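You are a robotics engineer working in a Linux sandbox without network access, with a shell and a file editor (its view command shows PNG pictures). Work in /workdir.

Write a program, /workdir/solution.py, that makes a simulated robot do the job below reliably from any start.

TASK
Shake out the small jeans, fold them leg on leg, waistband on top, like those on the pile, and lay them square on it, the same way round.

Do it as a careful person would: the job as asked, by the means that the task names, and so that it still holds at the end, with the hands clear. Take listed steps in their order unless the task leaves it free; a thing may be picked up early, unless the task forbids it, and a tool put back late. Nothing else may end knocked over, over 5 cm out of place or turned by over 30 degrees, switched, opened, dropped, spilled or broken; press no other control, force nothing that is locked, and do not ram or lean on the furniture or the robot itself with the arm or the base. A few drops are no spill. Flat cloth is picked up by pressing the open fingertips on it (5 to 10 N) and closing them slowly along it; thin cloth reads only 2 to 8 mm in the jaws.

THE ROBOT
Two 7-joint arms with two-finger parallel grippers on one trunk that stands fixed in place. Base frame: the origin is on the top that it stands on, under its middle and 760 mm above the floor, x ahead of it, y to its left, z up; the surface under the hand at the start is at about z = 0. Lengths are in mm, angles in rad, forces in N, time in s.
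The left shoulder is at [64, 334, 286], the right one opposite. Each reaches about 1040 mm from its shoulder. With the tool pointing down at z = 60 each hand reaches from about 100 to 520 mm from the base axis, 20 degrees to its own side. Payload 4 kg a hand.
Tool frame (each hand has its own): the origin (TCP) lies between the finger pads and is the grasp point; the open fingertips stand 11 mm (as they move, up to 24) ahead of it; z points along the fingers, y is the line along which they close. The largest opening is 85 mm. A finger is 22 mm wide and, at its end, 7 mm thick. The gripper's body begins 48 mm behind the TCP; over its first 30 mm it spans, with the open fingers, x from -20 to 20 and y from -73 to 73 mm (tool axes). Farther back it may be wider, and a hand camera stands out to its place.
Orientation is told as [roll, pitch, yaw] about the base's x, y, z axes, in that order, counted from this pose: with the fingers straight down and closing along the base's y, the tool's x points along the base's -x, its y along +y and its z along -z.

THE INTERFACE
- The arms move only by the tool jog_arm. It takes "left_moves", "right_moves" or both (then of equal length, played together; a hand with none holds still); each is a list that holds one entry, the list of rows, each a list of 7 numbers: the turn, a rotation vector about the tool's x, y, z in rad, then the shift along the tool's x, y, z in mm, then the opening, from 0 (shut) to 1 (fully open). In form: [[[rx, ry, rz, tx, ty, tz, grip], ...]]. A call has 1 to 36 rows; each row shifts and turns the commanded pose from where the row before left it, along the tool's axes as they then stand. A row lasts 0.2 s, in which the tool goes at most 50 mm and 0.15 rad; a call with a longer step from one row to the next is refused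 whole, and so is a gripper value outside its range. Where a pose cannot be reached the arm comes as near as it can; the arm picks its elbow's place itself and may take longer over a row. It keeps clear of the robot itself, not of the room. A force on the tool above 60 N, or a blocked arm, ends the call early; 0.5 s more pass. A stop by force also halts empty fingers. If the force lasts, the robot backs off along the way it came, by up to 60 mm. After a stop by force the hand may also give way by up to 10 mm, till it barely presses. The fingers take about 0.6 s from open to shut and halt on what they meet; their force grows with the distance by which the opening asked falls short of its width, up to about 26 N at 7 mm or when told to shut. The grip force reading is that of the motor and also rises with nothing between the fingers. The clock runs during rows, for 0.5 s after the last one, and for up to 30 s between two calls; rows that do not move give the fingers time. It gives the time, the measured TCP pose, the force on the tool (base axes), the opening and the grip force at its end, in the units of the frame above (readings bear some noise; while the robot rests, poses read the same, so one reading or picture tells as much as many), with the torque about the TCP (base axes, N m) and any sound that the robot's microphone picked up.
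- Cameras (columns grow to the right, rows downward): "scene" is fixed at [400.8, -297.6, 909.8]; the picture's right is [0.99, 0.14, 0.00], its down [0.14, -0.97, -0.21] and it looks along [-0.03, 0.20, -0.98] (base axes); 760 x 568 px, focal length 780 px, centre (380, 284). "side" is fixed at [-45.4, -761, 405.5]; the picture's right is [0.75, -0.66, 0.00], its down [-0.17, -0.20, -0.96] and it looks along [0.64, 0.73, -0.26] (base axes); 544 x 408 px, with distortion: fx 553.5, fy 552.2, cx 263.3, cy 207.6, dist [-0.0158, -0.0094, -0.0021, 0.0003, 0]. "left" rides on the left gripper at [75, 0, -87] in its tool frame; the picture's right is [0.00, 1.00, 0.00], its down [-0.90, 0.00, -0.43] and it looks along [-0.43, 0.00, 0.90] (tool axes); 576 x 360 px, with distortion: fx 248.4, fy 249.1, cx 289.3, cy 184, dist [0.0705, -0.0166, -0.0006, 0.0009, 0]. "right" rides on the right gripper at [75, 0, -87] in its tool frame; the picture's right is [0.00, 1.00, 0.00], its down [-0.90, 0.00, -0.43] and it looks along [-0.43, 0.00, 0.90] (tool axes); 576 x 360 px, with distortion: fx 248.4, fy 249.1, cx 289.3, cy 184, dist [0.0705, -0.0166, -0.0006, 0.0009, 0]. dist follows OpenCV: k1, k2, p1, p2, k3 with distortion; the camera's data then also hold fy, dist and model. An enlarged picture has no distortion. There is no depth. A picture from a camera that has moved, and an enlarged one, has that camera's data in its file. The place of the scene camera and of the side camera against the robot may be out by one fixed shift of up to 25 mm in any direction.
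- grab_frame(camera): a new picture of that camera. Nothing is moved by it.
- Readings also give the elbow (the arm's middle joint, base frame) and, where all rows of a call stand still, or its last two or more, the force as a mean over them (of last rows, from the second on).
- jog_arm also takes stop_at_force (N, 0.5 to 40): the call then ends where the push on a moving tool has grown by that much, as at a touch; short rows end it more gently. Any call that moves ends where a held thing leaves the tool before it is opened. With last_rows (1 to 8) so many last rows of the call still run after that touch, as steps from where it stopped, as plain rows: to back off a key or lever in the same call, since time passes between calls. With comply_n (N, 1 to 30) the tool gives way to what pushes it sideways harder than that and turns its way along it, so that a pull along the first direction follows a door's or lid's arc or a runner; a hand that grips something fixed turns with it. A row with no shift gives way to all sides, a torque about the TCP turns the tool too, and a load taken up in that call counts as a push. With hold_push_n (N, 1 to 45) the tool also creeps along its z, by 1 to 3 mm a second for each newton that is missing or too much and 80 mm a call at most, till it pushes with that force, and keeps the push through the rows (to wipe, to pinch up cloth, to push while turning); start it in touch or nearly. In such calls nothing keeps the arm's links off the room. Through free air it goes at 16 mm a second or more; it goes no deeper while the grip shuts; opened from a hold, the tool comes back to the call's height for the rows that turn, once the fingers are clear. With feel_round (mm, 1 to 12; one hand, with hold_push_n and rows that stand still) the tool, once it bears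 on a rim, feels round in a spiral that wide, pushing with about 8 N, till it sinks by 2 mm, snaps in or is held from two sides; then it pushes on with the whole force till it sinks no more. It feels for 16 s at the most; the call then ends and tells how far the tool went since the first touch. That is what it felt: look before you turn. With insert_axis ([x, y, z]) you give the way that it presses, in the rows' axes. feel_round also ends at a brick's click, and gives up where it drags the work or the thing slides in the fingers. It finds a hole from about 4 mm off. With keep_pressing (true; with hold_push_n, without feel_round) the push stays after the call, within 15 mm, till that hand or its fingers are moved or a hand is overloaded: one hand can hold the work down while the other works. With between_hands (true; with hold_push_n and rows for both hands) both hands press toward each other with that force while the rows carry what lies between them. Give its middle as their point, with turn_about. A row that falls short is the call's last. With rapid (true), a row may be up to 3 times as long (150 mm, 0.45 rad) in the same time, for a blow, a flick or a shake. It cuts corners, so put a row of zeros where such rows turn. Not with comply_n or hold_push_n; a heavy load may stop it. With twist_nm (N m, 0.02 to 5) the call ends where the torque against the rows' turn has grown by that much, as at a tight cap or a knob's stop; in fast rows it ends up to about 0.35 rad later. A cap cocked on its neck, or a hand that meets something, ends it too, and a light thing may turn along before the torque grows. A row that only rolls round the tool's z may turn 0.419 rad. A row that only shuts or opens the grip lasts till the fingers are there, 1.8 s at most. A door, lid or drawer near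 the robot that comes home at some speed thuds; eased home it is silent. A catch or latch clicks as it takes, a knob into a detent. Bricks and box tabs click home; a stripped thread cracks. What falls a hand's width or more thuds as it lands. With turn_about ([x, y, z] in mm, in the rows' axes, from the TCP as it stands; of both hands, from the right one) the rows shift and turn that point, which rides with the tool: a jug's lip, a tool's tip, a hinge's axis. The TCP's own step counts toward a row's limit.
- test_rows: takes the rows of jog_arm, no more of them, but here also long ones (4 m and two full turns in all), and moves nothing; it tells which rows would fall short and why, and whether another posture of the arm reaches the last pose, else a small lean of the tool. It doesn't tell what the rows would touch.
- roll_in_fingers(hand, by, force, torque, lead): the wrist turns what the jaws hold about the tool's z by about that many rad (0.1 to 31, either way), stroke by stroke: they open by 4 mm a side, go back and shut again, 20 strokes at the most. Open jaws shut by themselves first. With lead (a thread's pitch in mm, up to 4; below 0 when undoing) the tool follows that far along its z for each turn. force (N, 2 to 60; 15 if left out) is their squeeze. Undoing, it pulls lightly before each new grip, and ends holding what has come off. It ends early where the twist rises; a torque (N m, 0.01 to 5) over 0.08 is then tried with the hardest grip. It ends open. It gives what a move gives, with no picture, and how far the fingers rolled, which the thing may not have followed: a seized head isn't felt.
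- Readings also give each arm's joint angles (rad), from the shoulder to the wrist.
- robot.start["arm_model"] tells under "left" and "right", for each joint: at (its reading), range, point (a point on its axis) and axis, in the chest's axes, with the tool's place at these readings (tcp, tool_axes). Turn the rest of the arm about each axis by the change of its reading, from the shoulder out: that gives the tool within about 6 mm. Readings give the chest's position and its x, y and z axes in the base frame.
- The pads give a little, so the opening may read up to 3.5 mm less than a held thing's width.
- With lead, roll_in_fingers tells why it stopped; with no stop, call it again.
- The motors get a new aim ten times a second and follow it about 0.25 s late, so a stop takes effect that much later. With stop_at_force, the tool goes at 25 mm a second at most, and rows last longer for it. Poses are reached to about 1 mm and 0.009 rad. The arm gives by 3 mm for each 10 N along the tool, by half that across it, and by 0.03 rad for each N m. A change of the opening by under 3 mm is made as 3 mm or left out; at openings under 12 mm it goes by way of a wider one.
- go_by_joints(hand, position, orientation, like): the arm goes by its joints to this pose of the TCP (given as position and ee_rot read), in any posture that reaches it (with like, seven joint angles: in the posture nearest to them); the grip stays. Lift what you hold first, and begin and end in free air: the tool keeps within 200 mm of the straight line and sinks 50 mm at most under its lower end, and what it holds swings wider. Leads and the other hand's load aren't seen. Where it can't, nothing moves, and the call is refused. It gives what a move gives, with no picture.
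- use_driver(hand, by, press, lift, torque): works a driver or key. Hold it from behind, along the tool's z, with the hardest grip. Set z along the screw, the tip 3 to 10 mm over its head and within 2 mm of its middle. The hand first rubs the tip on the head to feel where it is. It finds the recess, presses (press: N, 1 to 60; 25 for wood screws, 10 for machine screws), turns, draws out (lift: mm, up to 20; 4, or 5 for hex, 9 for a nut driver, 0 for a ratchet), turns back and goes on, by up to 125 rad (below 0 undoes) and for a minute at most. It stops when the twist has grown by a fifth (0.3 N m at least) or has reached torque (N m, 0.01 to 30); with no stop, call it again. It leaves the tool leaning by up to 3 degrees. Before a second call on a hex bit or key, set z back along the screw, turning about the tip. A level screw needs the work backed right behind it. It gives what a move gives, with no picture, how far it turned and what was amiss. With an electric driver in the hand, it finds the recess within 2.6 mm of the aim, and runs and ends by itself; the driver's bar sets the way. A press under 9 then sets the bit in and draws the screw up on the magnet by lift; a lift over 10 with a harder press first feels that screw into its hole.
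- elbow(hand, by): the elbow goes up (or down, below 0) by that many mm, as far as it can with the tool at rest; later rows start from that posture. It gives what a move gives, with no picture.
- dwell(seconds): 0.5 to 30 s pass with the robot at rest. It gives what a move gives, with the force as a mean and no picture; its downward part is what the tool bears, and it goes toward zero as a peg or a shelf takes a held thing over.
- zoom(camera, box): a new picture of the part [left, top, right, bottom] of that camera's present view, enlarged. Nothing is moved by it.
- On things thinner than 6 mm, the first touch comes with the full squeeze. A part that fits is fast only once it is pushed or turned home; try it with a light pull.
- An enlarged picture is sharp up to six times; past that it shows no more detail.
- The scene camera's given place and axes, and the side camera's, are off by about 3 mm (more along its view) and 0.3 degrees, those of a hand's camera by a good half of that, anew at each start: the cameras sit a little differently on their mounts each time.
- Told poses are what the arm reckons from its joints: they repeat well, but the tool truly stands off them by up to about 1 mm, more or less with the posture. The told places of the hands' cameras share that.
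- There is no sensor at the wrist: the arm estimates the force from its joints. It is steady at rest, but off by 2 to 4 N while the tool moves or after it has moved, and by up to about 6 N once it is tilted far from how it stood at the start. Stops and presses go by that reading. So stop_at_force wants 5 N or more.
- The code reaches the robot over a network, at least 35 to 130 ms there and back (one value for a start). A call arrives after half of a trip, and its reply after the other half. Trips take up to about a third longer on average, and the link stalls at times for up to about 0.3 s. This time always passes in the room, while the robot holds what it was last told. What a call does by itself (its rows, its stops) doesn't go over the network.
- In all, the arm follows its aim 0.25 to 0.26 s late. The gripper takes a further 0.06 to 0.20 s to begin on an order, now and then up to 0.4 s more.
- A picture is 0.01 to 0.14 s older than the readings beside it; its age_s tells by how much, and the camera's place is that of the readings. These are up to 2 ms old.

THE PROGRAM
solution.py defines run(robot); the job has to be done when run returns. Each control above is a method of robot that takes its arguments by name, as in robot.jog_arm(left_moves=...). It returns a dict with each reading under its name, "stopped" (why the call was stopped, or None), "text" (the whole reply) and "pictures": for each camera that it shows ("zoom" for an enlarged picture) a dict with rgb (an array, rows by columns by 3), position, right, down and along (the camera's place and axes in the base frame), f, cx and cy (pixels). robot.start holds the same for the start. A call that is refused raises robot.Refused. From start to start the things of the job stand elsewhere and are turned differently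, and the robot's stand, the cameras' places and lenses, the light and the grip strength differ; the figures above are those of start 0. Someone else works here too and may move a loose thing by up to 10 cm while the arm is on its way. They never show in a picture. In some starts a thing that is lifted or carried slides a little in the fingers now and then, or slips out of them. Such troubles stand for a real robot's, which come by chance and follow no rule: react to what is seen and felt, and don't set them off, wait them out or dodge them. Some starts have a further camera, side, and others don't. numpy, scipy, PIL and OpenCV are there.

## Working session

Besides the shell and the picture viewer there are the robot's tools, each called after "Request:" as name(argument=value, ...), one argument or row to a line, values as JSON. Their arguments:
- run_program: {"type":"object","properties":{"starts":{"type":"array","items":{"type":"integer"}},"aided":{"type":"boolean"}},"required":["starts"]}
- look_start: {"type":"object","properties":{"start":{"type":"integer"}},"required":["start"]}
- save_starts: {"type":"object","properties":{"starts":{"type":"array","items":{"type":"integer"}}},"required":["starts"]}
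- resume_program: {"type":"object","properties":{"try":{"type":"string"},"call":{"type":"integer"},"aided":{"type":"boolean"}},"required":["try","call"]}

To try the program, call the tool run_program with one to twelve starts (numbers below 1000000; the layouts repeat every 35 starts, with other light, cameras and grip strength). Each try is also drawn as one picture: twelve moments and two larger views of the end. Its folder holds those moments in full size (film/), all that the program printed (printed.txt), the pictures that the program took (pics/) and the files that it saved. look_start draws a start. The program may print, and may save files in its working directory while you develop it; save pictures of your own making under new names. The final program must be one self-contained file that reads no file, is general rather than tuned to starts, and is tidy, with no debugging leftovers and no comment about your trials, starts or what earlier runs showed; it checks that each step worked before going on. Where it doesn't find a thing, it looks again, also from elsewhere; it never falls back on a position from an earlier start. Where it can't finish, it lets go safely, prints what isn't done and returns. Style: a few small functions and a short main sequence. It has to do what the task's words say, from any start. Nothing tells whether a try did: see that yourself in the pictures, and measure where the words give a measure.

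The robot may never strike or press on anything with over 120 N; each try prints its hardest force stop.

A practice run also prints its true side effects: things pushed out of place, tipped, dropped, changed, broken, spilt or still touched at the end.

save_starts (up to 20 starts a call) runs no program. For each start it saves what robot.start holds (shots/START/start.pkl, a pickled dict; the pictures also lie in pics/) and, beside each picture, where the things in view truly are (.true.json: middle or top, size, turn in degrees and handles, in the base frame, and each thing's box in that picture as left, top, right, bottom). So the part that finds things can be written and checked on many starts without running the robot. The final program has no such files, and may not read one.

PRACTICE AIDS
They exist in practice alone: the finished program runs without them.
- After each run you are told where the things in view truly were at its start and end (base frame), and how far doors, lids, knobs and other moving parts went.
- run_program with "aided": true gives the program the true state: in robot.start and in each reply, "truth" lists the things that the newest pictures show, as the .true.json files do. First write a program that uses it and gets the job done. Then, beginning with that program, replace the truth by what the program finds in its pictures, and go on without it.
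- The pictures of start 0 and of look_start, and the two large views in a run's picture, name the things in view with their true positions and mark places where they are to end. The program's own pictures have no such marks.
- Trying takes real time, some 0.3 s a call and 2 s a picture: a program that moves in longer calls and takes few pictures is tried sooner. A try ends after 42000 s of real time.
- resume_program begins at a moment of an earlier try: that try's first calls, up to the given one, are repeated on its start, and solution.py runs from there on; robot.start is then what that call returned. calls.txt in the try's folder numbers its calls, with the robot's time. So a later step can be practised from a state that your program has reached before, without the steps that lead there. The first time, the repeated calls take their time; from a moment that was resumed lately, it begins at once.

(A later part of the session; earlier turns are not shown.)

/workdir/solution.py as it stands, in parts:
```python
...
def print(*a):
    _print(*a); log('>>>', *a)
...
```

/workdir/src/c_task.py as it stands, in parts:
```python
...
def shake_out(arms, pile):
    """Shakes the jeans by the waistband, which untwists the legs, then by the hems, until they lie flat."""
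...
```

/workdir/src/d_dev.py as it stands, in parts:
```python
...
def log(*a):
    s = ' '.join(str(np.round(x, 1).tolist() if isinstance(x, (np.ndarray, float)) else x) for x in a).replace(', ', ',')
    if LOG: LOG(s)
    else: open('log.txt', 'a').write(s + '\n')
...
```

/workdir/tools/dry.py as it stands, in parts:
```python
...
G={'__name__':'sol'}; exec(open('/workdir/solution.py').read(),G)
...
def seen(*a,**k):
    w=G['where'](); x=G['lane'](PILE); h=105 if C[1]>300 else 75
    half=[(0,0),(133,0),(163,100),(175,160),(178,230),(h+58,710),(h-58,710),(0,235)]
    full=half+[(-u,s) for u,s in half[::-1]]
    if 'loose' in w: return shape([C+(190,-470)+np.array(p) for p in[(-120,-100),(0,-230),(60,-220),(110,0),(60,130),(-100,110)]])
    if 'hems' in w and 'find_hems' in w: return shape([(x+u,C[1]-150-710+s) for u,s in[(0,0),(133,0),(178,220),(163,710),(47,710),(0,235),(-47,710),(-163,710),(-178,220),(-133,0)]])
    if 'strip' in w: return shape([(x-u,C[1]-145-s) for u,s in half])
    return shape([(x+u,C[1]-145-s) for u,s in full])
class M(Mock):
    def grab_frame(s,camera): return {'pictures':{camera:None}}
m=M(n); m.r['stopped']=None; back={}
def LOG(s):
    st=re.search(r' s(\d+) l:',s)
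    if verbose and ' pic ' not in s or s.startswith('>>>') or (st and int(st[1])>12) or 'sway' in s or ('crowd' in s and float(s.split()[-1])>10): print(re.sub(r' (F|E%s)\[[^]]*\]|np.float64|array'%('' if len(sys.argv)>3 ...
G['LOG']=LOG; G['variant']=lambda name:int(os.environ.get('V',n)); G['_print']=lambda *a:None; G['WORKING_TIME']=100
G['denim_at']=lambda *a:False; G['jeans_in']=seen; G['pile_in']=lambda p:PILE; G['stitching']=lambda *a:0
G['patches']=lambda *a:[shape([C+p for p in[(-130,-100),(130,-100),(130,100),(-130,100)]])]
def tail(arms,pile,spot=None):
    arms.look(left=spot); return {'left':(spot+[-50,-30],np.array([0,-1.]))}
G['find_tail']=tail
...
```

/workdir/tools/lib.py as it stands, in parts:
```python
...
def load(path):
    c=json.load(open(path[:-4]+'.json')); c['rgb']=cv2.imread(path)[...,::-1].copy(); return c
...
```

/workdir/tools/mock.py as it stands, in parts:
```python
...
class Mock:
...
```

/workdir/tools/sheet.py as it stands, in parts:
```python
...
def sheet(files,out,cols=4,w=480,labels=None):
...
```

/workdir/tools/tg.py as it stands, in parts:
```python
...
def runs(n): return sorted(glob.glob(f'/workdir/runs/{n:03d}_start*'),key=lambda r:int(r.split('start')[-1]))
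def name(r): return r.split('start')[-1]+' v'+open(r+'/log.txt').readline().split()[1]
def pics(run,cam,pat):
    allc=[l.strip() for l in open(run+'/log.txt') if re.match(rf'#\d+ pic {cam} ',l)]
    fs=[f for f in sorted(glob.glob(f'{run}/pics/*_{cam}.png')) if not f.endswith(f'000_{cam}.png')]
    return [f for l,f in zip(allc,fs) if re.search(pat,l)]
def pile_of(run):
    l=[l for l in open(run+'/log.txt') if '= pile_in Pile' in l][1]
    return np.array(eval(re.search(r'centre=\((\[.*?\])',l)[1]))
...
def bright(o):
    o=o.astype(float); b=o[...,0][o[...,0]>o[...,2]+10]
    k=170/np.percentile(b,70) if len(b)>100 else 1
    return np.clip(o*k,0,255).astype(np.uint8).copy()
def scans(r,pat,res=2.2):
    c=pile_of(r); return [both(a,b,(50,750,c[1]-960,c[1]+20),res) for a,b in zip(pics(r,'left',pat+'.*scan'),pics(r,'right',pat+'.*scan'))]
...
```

View /workdir/viz/a.png

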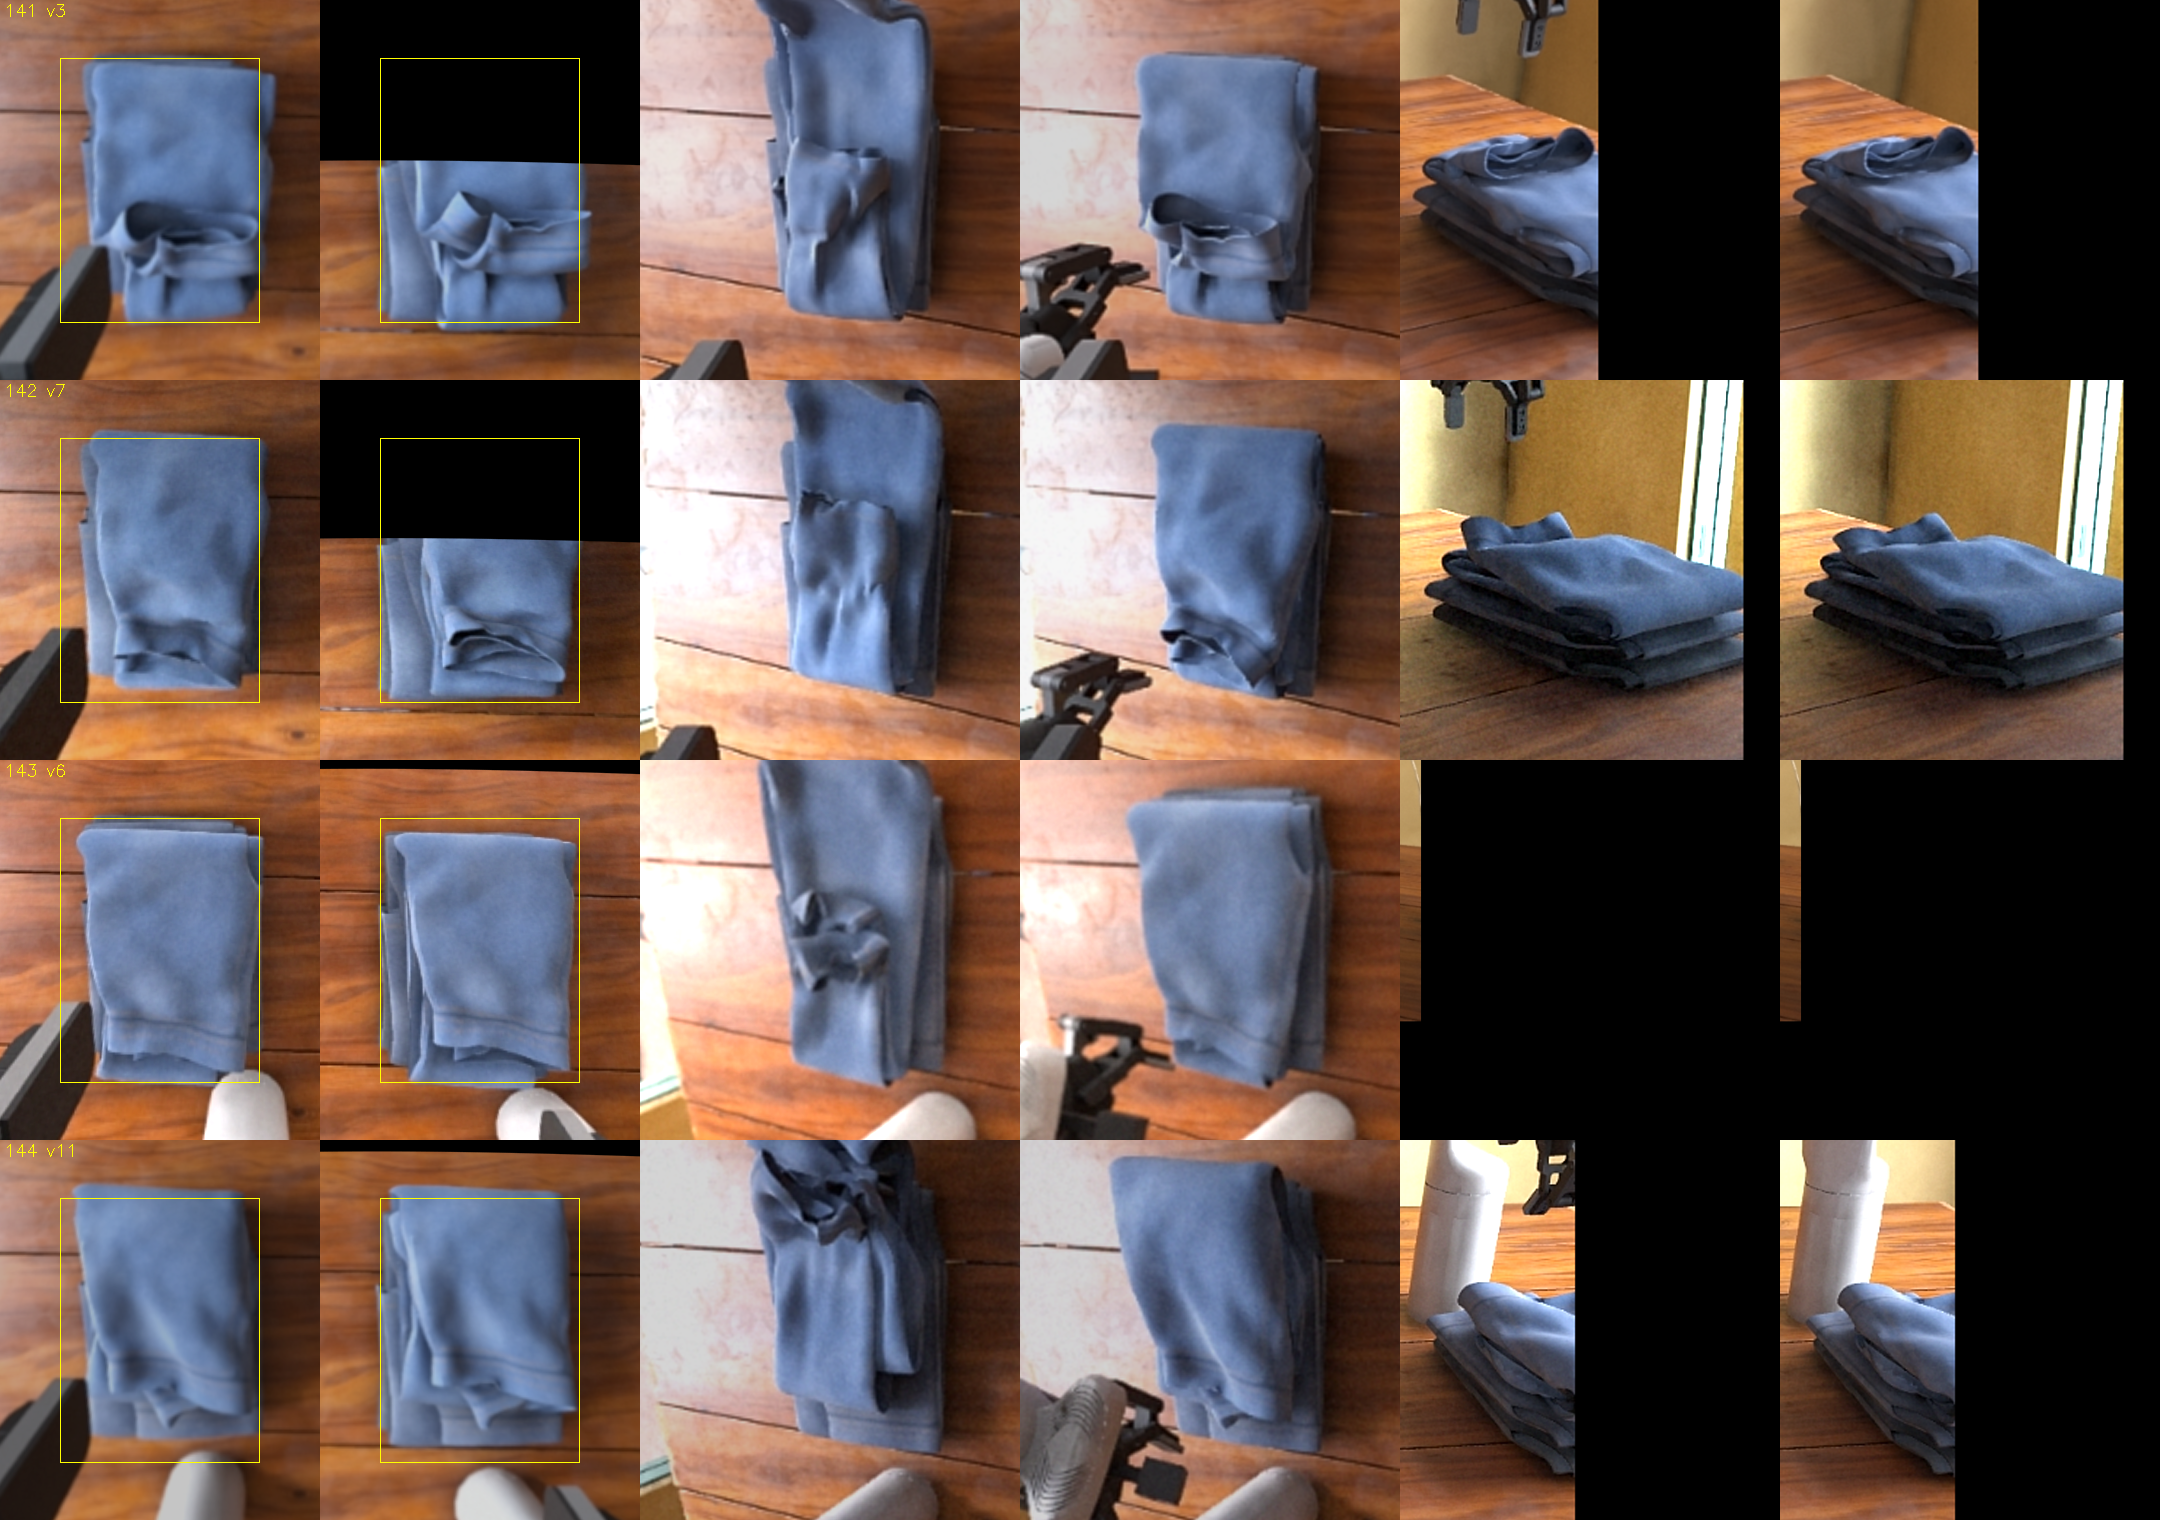

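View /workdir/viz/b.png

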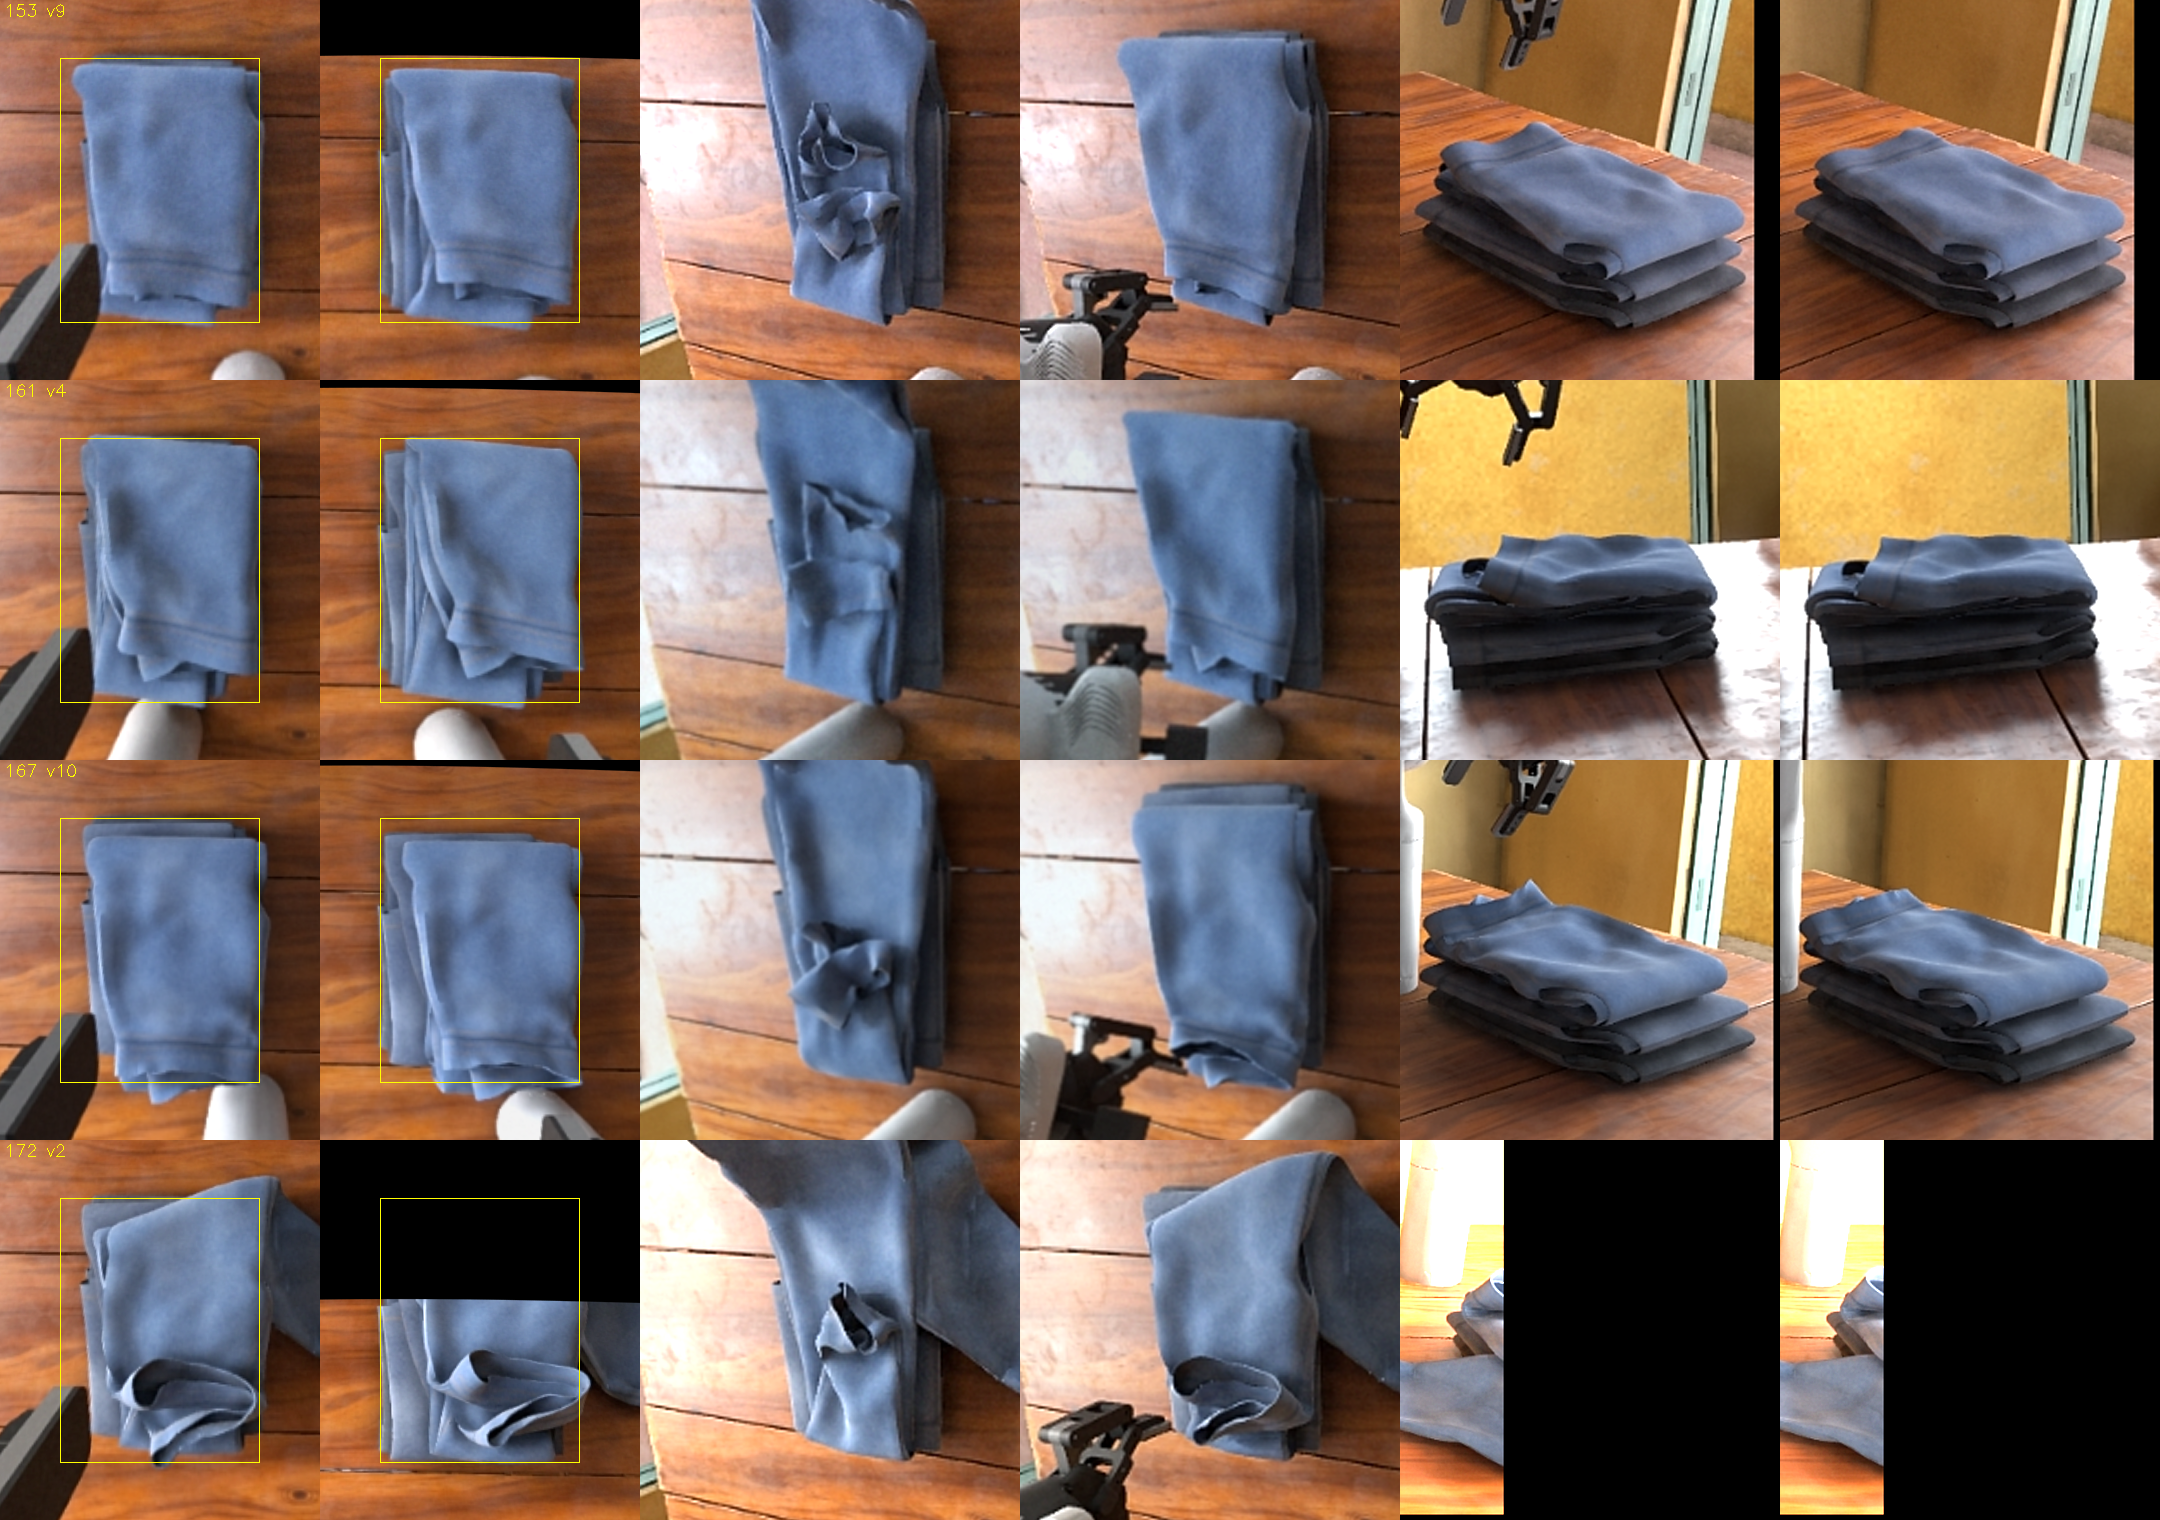

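```bash
cd /workdir; sed -e 's/ E\[[^]]*\] q\[[^]]*\]//g' runs/013_start152/log.txt | grep -E "shake_out\.(pinch |move|shake_and)|>>>|    T|crowd" | cut -c1-230 | head -24; cat > /tmp/s13.py <<'E'
import sys; sys.path.insert(0,'/workdir/tools')
from tg import *
N=int(sys.argv[1]); want=sys.argv[2:]; ims=[];lab=[]
for r in runs(N):
    if r.split('start')[-1] not in want: continue
    for pat in ('find_waist','find_hems',' shake_out'):
        s=scans(r,pat if pat[0]!=' ' else ' shake_out(?=.scan)')
        ims.append(s[0] if s else np.zeros((318,445,3),np.uint8)); lab.append(name(r)+' '+pat)
sheet(ims,'/workdir/viz/a.png',3,600,lab)
E
python3 /tmp/s13.py 13 148 152 155; grep -h "shake_out.scan" runs/013_start148/log.txt | cut -c1-60
```

```text
    T {'centre': [598,-413,27],'corners': [[477,-477,8],[624,-596,8],[675,-306,46],[591,-231,9]],'top_z': 106,'own_corners': [[581,-567,19],[652,-478,24],[683,-354,10],[597,-434,6]],'lies_open': 0.26,'neck': [602,-371,2]}
    T {'centre': [417,-454,373],'corners': [[356,-227,10],[366,-572,462],[512,-469,129],[465,-218,15]],'top_z': 879,'own_corners': [[378,-513,842],[461,-218,8],[405,-487,166],[365,-540,264]],'lies_open': 0.19,'neck': [376,-448,229
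   crowd 0.0
    T {'centre': [372,-360,14],'corners': [[136,-351,27],[237,-498,27],[584,-475,21],[459,-99,11]],'top_z': 60,'own_corners': [[235,-497,20],[565,-417,37],[459,-99,11],[223,-188,24]],'lies_open': 0.49,'neck': [331,-139,2]}
#46 [128.4/3585] shake_out.pinch s0 l:[428,-134,7] w4.9 F[0,-1,7] L[-6,-2] Y20 r:[266,-191,11] w6.7 F[1,2,6] L[-11,-4] Y20 
#47 [129.9/3639] shake_out.move s0 l:[427,-132,39] w4.9 F[-1,-1,1] L[-6,-2] Y20 r:[264,-192,43] w5.2 F[0,-1,-2] L[-11,-4] Y20 
#48 [133.7/3798] shake_out.shake_and_lay.move s1 l:[484,-2,744] w4.9 F[0,-1,-1] L[42,-36] Y0 r:[317,-3,745] w5.2 F[1,-1,-4] L[2,55] Y-0 
   crowd 0.0
#49 [147.7/4314] shake_out.shake_and_lay.shake s0 l:[484,-1,744] w4.9 F[0,-2,-2] L[42,-37] Y-0 r:[316,-3,745] w4.9 F[1,-2,-3] L[2,55] Y-0 
#50 [151.2/4423] shake_out.shake_and_lay.move s10 l:[485,-288,469] w4.9 F[1,-1,0] L[19,-33] Y0 r:[315,-288,471] w4.9 F[-1,-2,-4] L[5,16] Y-0 
#51 [154.3/4505] shake_out.shake_and_lay.move s1 l:[484,-463,21] w4.9 F[0,2,9] L[14,-35] Y-0 r:[314,-460,18] w5.5 F[1,2,16] L[3,13] Y0 
    T {'centre': [392,-389,14],'corners': [[177,-439,4],[273,-560,9],[570,-481,7],[526,-89,10]],'top_z': 70,'own_corners': [[393,-281,9],[593,-147,3],[511,-427,38],[316,-385,54]],'lies_open': 0.46,'neck': [420,-404,13]}
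>>> Starting again: the legs do not lie side by side
    T {'centre': [441,-105,326],'corners': [[276,-230,9],[352,-296,13],[538,-46,225],[464,0,203]],'top_z': 857,'own_corners': [[332,-148,9],[405,-49,795],[534,-43,197],[480,-105,125]],'lies_open': 0.16,'neck': [476,-28,177]}
    T {'centre': [439,-98,326],'corners': [[276,-230,9],[353,-295,16],[543,-12,204],[469,13,205]],'top_z': 857,'own_corners': [[332,-148,9],[405,-49,795],[542,-21,201],[469,-93,123]],'lies_open': 0.17,'neck': [480,-19,178]}
    T {'centre': [428,-303,22],'corners': [[276,-226,15],[400,-496,5],[522,-456,16],[424,-144,9]],'top_z': 71,'own_corners': [[332,-148,9],[388,-374,46],[549,-235,2],[491,-260,2]],'lies_open': 0.28,'neck': [507,-216,6]}
>>> time up
#72 [211.7/5289] shake_out.scan.swing s0 l:[379,216,450] w85
#73 [214.7/5298] shake_out.scan.swing s0 l:[379,215,450] w85
#74 pic left shake_out.scan
#75 pic right shake_out.scan
```

View /workdir/viz/a.png

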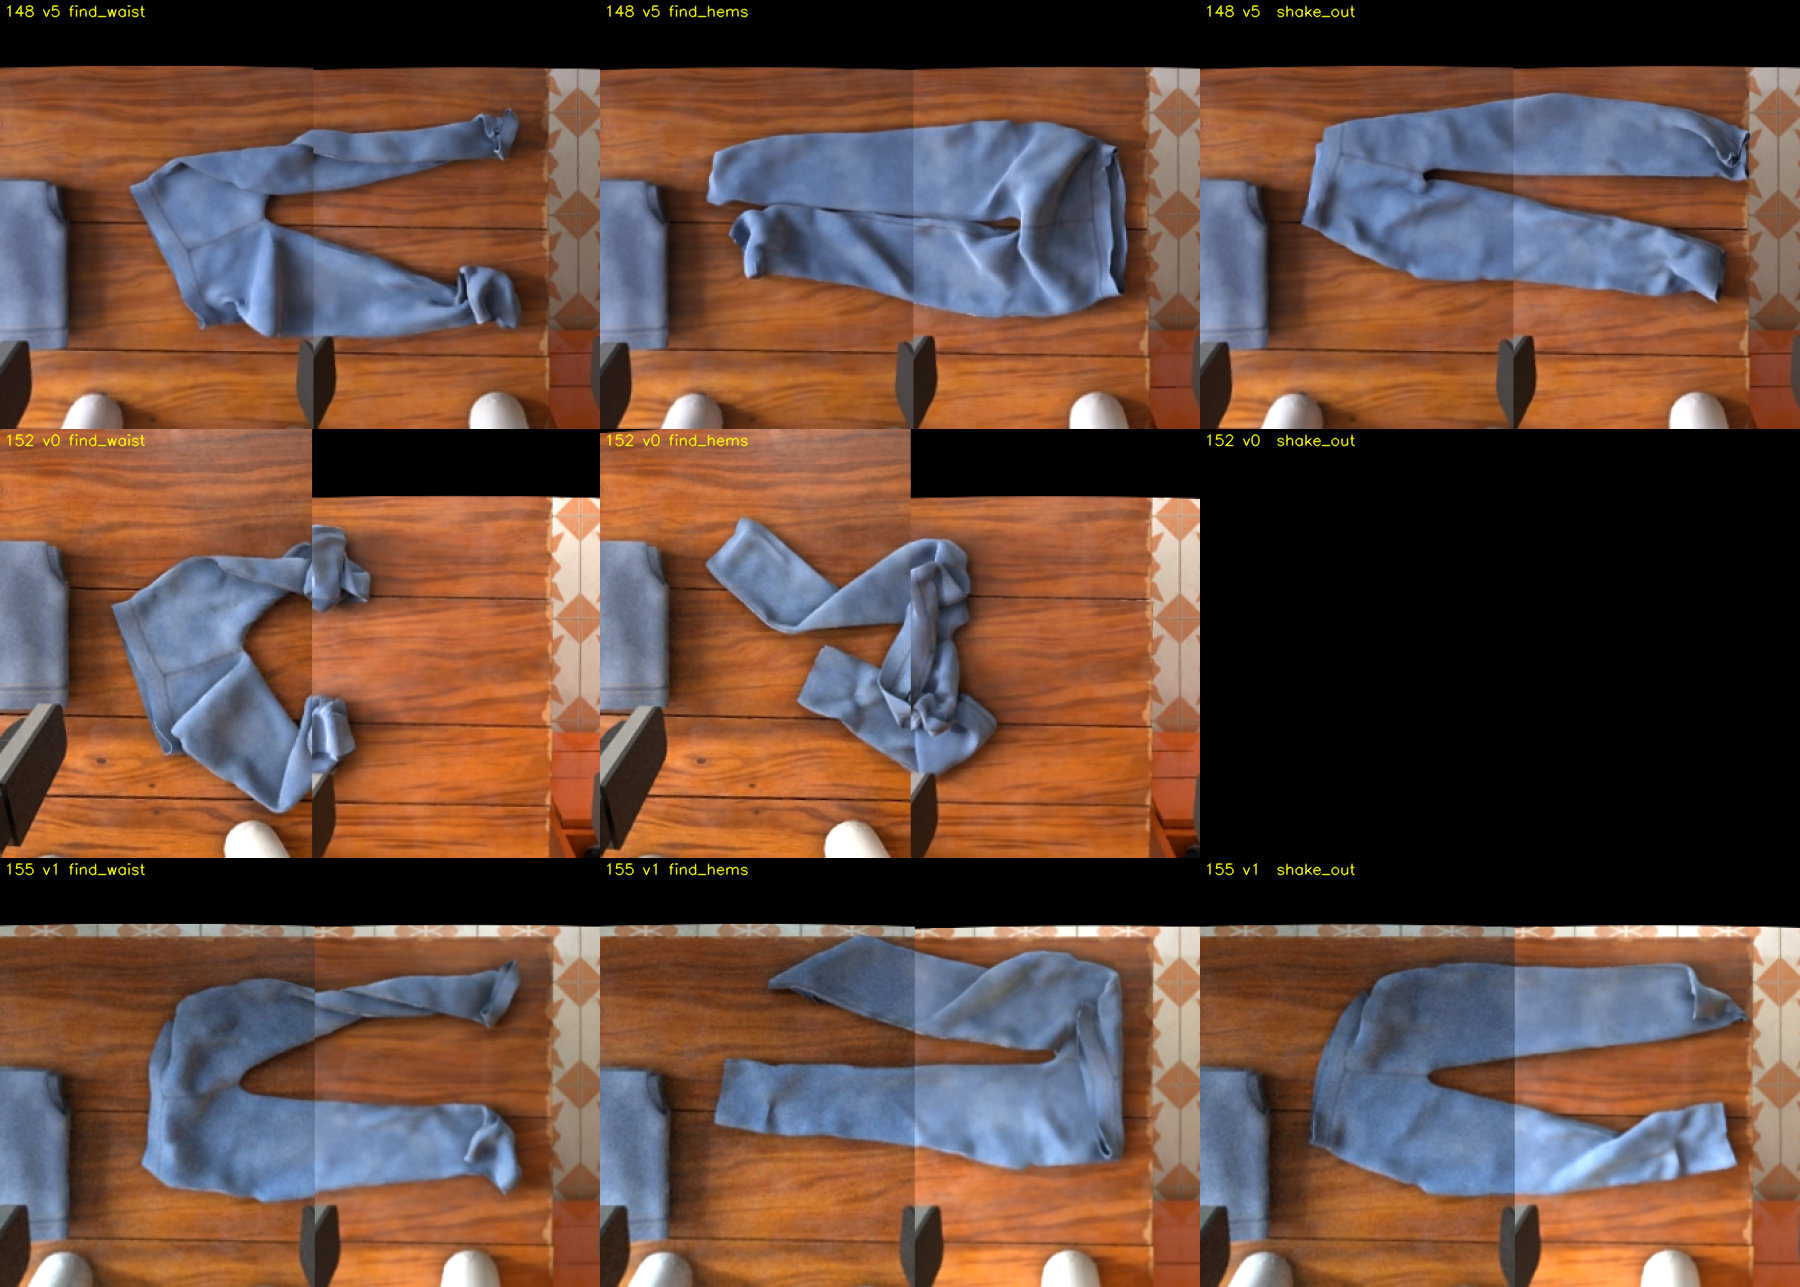

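```bash
cd /workdir; sed -n 47,50p runs/013_start143/calls.txt | cut -c1-1500; grep -h "shake_and_lay.shake " runs/0{09,10,11,12,13}_*/log.txt -B2 | grep -E "^#" | awk '{print $1,$2,$3}' | paste - - | head -50 | sed -e 's/shake_and_lay.//g' | awk '{gsub(/\[/,"",$2);gsub(/\[/,"",$5);split($2,a,"/");split($5,b,"/");printf "%s %.1f | ", $3, b[1]-a[1]}'; echo; grep -h "^SHAKE" tools/old/* runs/0*_start*/solution.py | sort | uniq -c; grep -h "SHAKE=" runs/0*_start*/solution.py | sort | uniq -c | cut -c1-400; cat tools/mock.py | head -80
```

```text
47 119.5 s jog_arm
48 135.7 s jog_arm
49 140.2 s jog_arm
50 143.1 s jog_arm
open_waist.move 11.2 | shake_out.move 15.8 | shake_out.lay_by_hems.move 17.4 | open_waist.move 17.0 | open_waist.move 18.7 | shake_out.move 16.1 | shake_out.lay_by_hems.move 15.2 | open_waist.move 15.8 | shake_out.move 12.0 | shake_out.lay_by_hems.move 12.7 | open_waist.move 23.7 | shake_out.move 11.5 | shake_out.lay_by_hems.move 13.0 | open_waist.move 14.1 | shake_out.move 10.8 | open_waist.move 9.2 | shake_out.move 11.7 | shake_out.lay_by_hems.move 13.0 | open_waist.move 13.8 | shake_out.move 25.0 | shake_out.lay_by_hems.move 14.8 | open_waist.move 13.0 | shake_out.move 12.0 | shake_out.lay_by_hems.move 12.6 | open_waist.move 16.2 | shake_out.move 16.1 | shake_out.lay_by_hems.move 15.7 | open_waist.move 17.5 | shake_out.move 16.5 | shake_out.lay_by_hems.move 16.4 | open_waist.move 30.1 | shake_out.move 15.8 | shake_out.lay_by_hems.move 15.9 | open_waist.move 21.2 | shake_out.move 14.9 | shake_out.lay_by_hems.move 18.4 | open_waist.move 11.4 | shake_out.move 18.2 | shake_out.lay_by_hems.move 15.3 | open_waist.move 11.6 | shake_out.move 16.2 | shake_out.lay_by_hems.move 17.6 | open_waist.move 13.0 | shake_out.move 16.4 | shake_out.lay_by_hems.move 16.3 | open_waist.move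 21.1 | shake_out.move 16.2 | shake_out.lay_by_hems.move 16.4 | open_waist.move 34.8 | shake_out.move 16.1 | 
     12 SHAKE = [(0, -135, 0), (0, 0, 0)] * 8 + [(0, 0, 0)] * 8
     13 SHAKE = [(0, 90, 0, 0)]
     12 SHAKES = [[(0, -135, 0), O] * 8,
     12     globals().update(d, SHAKE=SHAKES[v % 4]); return d, 'shake', v % 4
import sys,copy,numpy as np,json
sys.path.insert(0,'/workdir/tools')
from lib import *; from kin import Arm
class Mock:
    class Refused(Exception): pass
    def __init__(s,n):
        s.start=start(n); s.r=dict(s.start); s.arm={h:Arm(s.start,h) for h in('left','right')}
        s.q={h:np.array(s.start[h+'_joint angles']) for h in s.arm}; s.t=0; s.trace=[]; s.bad=[]; s.gapmin=1e9
        th={}
        for c in s.start['pictures']:
            for t in json.load(open(f'/workdir/shots/{n}/pics/000_{c}.true.json'))['things']: th[tuple(t['centre'])]=t
        s.start['truth']=list(th.values())
    def jog_arm(s,left_moves=None,right_moves=None,rapid=False,**kw):
        r=dict(s.r); k=3 if rapid else 1
        for h,m in(('left',left_moves),('right',right_moves)):
            if not m: continue
            assert len(m[0])<=36
            p=np.array(r[h+'_position']); R=Rot.from_euler('xyz',r[h+'_ee_rot']).as_matrix()@R0; n=len(m[0])
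            for i,row in enumerate(m[0]):
                assert np.linalg.norm(row[3:6])<=50*k+1e-6 and np.linalg.norm(row[:3])<=.15*k+1e-6 and 0<=row[6]<=1,row
                p=p+R@row[3:6]; R=R@Rot.from_rotvec(row[:3]).as_matrix()
                q=s.q[h].copy(); q[2]*=.985
                s.q[h],e=s.arm[h].ik(p,R,q)
                s.trace.append((round(s.t),h,*s.arm[h].fk(s.q[h])[2][3].round()))
                if e>.01: s.bad.append((round(s.t,1),h,i,round(float(e*300)),np.round(s.q[h],1).tolist()))
            r[h+'_position']=p.round(1).tolist(); r[h+'_ee_rot']=Rot.from_matrix(R@R0).as_euler('xyz').tolist()
            r[h+'_elbow']=s.arm[h].fk(s.q[h])[2][3].tolist(); r[h+'_joint angles']=s.q[h].tolist(); r[h+'_grip_width']=round(max(7,row[6]*85),1)
        s.t+=.2*n+.55; r['time_s']=s.t; s.r=r; return r
    def go_by_joints(s,hand,position,orientation,like):
        r=dict(s.r); s.q[hand],e=s.arm[hand].ik(np.array(position),Rot.from_euler('xyz',orientation).as_matrix()@R0,like); assert e<.01
        r[hand+'_elbow']=s.arm[hand].fk(s.q[hand])[2][3].tolist(); r[hand+'_position']=position; r[hand+'_ee_rot']=orientation; r[hand+'_joint angles']=s.q[hand].tolist(); s.t+=3; r['time_s']=s.t; s.r=r; return r
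    def grab_frame(s,camera):
        return {'pictures':{camera:s.start['pictures'][camera]},'truth':[]}
    def dwell(s,seconds): s.t+=seconds; return s.r
    def elbow(s,hand,by): return s.r
```

```bash
cd /workdir; f=$(grep -l "^SHAKES" runs/0*_start*/solution.py | head -1); echo $f; grep -A6 "^SHAKES" $f; for d in $(dirname $f | sed 's/_start.*//')_*; do echo -n "$(head -1 $d/log.txt | rev | cut -c1-12 | rev) : "; grep -h "\.shake " $d/log.txt -B2 | grep -E "^#" | awk '{gsub(/\[/,"",$2);split($2,a,"/"); if ($3 ~ /shake$/) printf "%.1f ", a[1]-p; p=a[1]}'; echo; done
cat > /tmp/q.py <<'E'
import sys; sys.argv=['x','3']
src=open('/workdir/tools/dry.py').read()
src=src.replace("class M(Mock):","""class M(Mock):
    def jog_arm(s,left_moves=None,right_moves=None,**kw):
        if G['where']().endswith('shake_and_lay.shake'):
            out=[]
            for i in range(4):
                q0={h:s.q[h].copy() for h in s.q}
                Mock.jog_arm(s,[left_moves[0][i:i+1]],[right_moves[0][i:i+1]],**kw)
                out.append([np.round(s.q[h]-q0[h],2).tolist() for h in s.q])
            print(G['where'](),out[2], np.round(left_moves[0][2],2), np.round(right_moves[0][2],2))
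            return Mock.jog_arm(s,[left_moves[0][4:]],[right_moves[0][4:]],**kw)
        return Mock.jog_arm(s,left_moves,right_moves,**kw)""")
exec(src)
E
python3 /tmp/q.py
```

```text
runs/012_start105/solution.py
SHAKES = [[(0, -135, 0), O] * 8,
          [(0, -135, 0), (0, -70, 0), O] * 6,
          [(0, -30, 110), O] * 5 + [(0, -135, 0), (0, -135, 0), O, O] * 3,
          [(100, 0, 0), O] * 4 + [(0, -135, 0), O] * 3 + [(0, -135, 0), (0, -70, 0), O] * 2 + [(0, -30, 110), O] * 3]
def vary(v):
    d = dict(WAIST_EDGE=(40, 85)[v // 6], FOLD_HEIGHT=18, TAUT=(0, 6)[v // 3 % 2], LAST=[(45, 38, 60), (45, 48, 60), (60, 43, 45)][v % 3])
    globals().update(d, SHAKE=SHAKES[v % 4]); return d, 'shake', v % 4
 : 11.2 15.8 17.4 
 : 17.0 18.7 16.1 15.2 
 : 15.8 12.0 12.7 
 : 23.7 11.5 13.0 
 : 14.1 10.8 
 : 9.2 11.7 13.0 
 : 13.8 25.0 14.8 
 : 13.0 12.0 12.6 
 : 16.2 16.1 15.7 
 : 17.5 16.5 16.4 
 : 30.1 15.8 15.9 
 : 21.2 14.9 18.4 
==== 3 [275. 414.]
open_waist.shake_and_lay.shake [[0.3, -0.08, -0.3, 0.21, 0.48, -0.24, -0.4], [0.7, 0.33, 0.35, 0.42, 0.38, -0.14, 0.11]] [-0.0000e+00  1.0000e-01  1.0000e-02 -9.4100e+00  1.3396e+02  1.4870e+01
  0.0000e+00] [   0.      0.      0.     22.94   54.62 -121.31    0.  ]
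shake_out.shake_and_lay.shake [[0.24, -0.07, -0.34, 0.2, 0.38, -0.21, -0.42], [-0.72, -0.29, -0.27, 0.4, -0.55, 0.0, 0.33]] [-9.0000e-02  1.0000e-01 -4.0000e-02 -3.2100e+00  1.3294e+02  1.8900e+00
  0.0000e+00] [   0.      0.      0.      9.15   41.82 -128.03    0.  ]
shake_out.lay_by_hems.shake_and_lay.shake [[0.3, -0.02, -0.39, 0.15, 0.55, -0.12, -0.45], [-0.73, -0.3, -0.26, 0.4, -0.57, 0.0, 0.34]] [ 0.00e+00  1.00e-01 -0.00e+00 -1.92e+00  1.35e+02 -8.90e-01  0.00e+00] [   0.      0.      0.      8.12   42.97 -127.72    0.  ]
   sway {'left': (-2.47),'right': (1.35)} {'left': ([4.28e-16,1.57e-01]),'right': ([8.02e-16,5.75e-01])}
>>> The jeans lie on the pile and stick out by 0 mm.
>>> Starting again: the jeans do not lie square
>>> Not done: the jeans are not folded and stacked.
[] 249 4
   elbow left wall gap 370.0 at 210.0
   elbow right wall gap 326.0 at 60.0 wardrobe 191.0 at 31.0bash: rev: command not found
bash: rev: command not found
bash: rev: command not found
bash: rev: command not found
bash: rev: command not found
bash: rev: command not found
bash: rev: command not found
bash: rev: command not found
bash: rev: command not found
bash: rev: command not found
bash: rev: command not found
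bash: rev: command not found
bash: rev: command not found
bash: rev: command not found
bash: rev: command not found
bash: rev: command not found
bash: rev: command not found
bash: rev: command not found
bash: rev: command not found
bash: rev: command not found
bash: rev: command not found
bash: rev: command not found
bash: rev: command not found
bash: rev: command not found
```

```bash
cd /workdir; cat > /tmp/s14.py <<'E'
import sys; sys.path.insert(0,'/workdir/tools')
from tg import *
G={'__name__':'s'}; exec(open('/workdir/src/a_arms.py').read()+open('/workdir/src/b_vision.py').read(),G)
ims=[];lab=[]
for N in map(int,sys.argv[1:]):
  for r in runs(N):
    L=open(r+'/log.txt').read()
    S=list(re.finditer(r'= find_strip Strip\(waist=\((\[.*?\])\),hem=\((\[.*?\])[^=]*=[^=]*?pic right lift_strip\n',L))
    for f,m in zip(pics(r,'right',' lift_strip$'),S):
        p=load(f); w,h=np.array(eval(m[1])),np.array(eval(m[2])); way=G['toward'](w,h)
        pl=G['grid'](h,-way,np.arange(20.,141,10),np.arange(-50.,51,10))
        im=bright(cv2.imread(f)); A=np.array([p['right'],p['down'],p['along']]); l=(G['raised'](pl.reshape(-1,2),4)-p['position'])@A.T
        px=cv2.projectPoints(l,np.zeros(3),np.zeros(3),*G['lens'](p))[0][:,0]
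        for u,v in px: cv2.circle(im,(int(u),int(v)),1,(0,255,255),-1)
        d=G['sample'](p,G['denim'](p),pl,4); seen=G['sample'](p,cv2.fillPoly(np.ones((360,576),np.uint8),[G['FINGERS']],0),pl,4)
        ims.append(im); lab.append(name(r)+f' {d.sum()}/{seen.sum()}')
sheet(ims,'/workdir/viz/a.png',4,480,lab)
E
python3 /tmp/s14.py 13 12
```

```text
(no output)
```

View /workdir/viz/a.png

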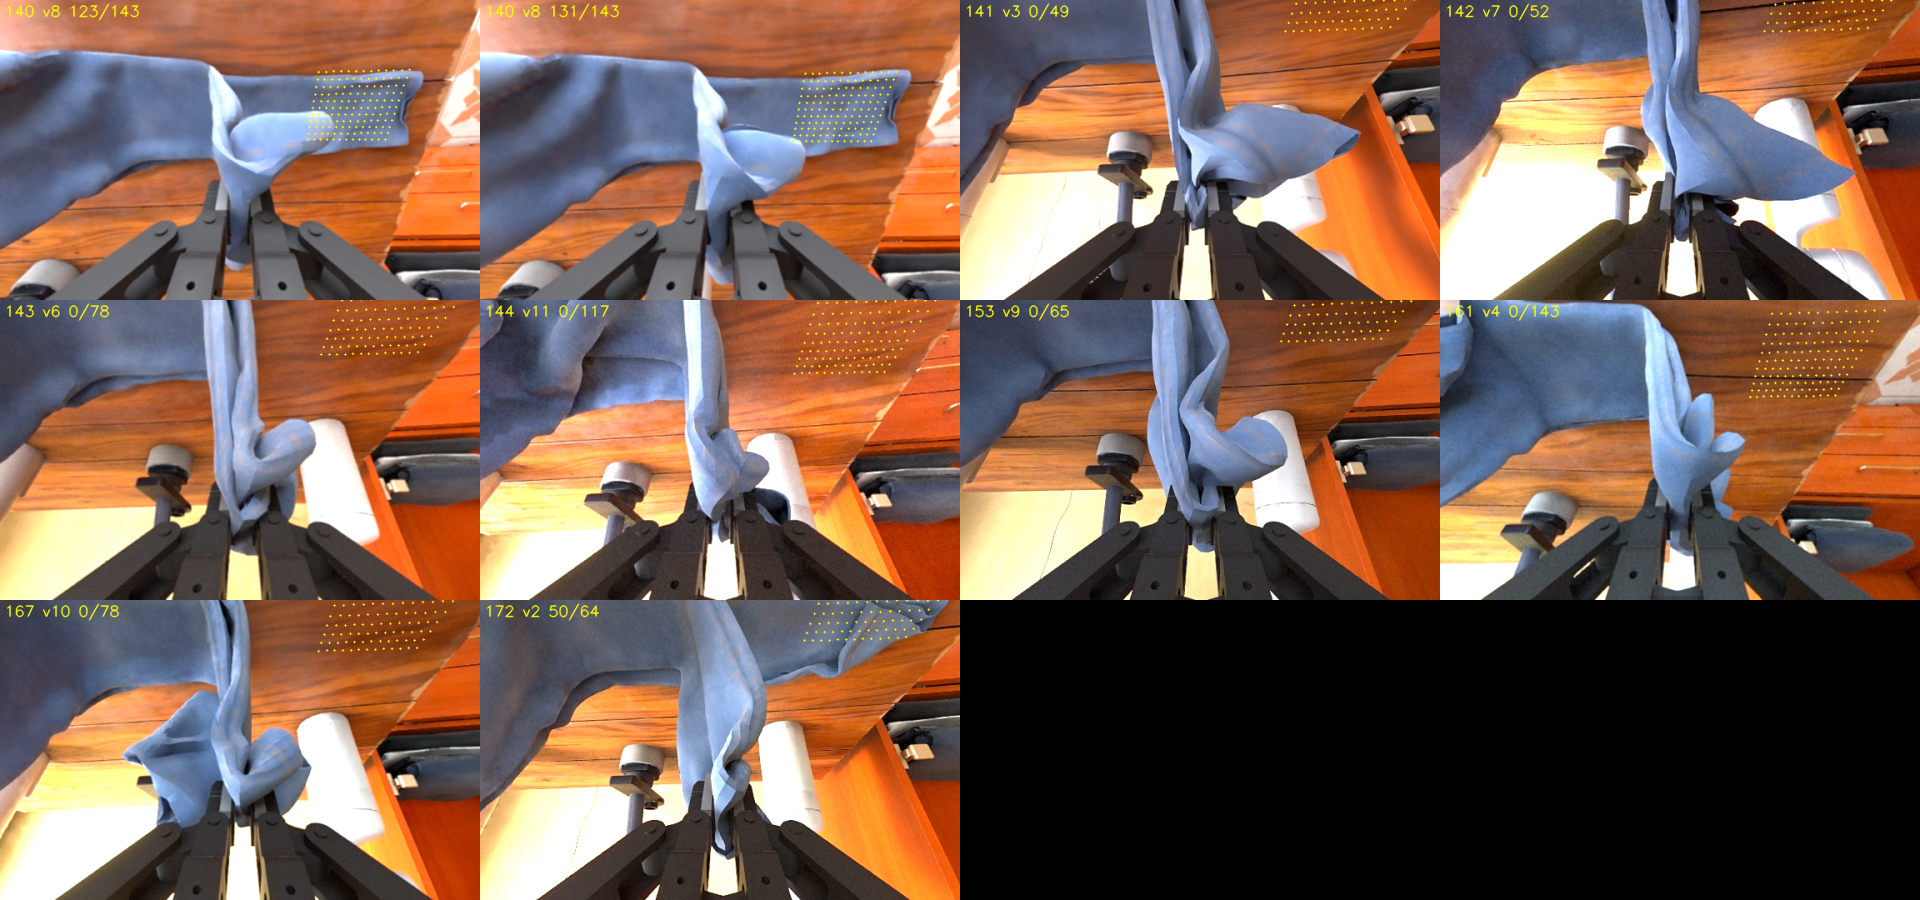

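```bash
cd /workdir; cat > /tmp/s15.py <<'E'
import sys; sys.path.insert(0,'/workdir/tools')
from tg import *
G={'__name__':'s'}; exec(open('/workdir/src/a_arms.py').read()+open('/workdir/src/b_vision.py').read(),G)
ims=[];lab=[]
for N in map(int,sys.argv[1:]):
  for r in runs(N):
    fs=pics(r,'left','overhang')
    for f in fs[::2]:
        c=pile_of(r); p=load(f)
        pl=G['grid'](c,G['X'],np.arange(-140.,140),np.arange(-100.,100))
        light=np.log(G['sample'](p,cv2.GaussianBlur(p['rgb'][...,2].astype(np.float32),(0,0),.7),pl,54+48)+5)
        dark=cv2.morphologyEx(light,cv2.MORPH_BLACKHAT,np.ones((31,1),np.uint8))
        core=dark[55:230,45:135]
        s=np.sort(core.max(0))[45]; s2=np.percentile(core,98)
        im=np.clip(np.exp(light-np.median(light))*130,0,255).astype(np.uint8)[::-1,::-1]
        im=cv2.cvtColor(im,cv2.COLOR_GRAY2BGR); cv2.rectangle(im,(200-135,280-230),(200-45,280-55),(0,255,255),1)
        ims.append(im); lab.append(name(r)+f' {s:.2f} {s2:.2f}')
sheet(ims,'/workdir/viz/a.png',7,270,lab)
E
python3 /tmp/s15.py 13 12
```

```text
(no output)
```

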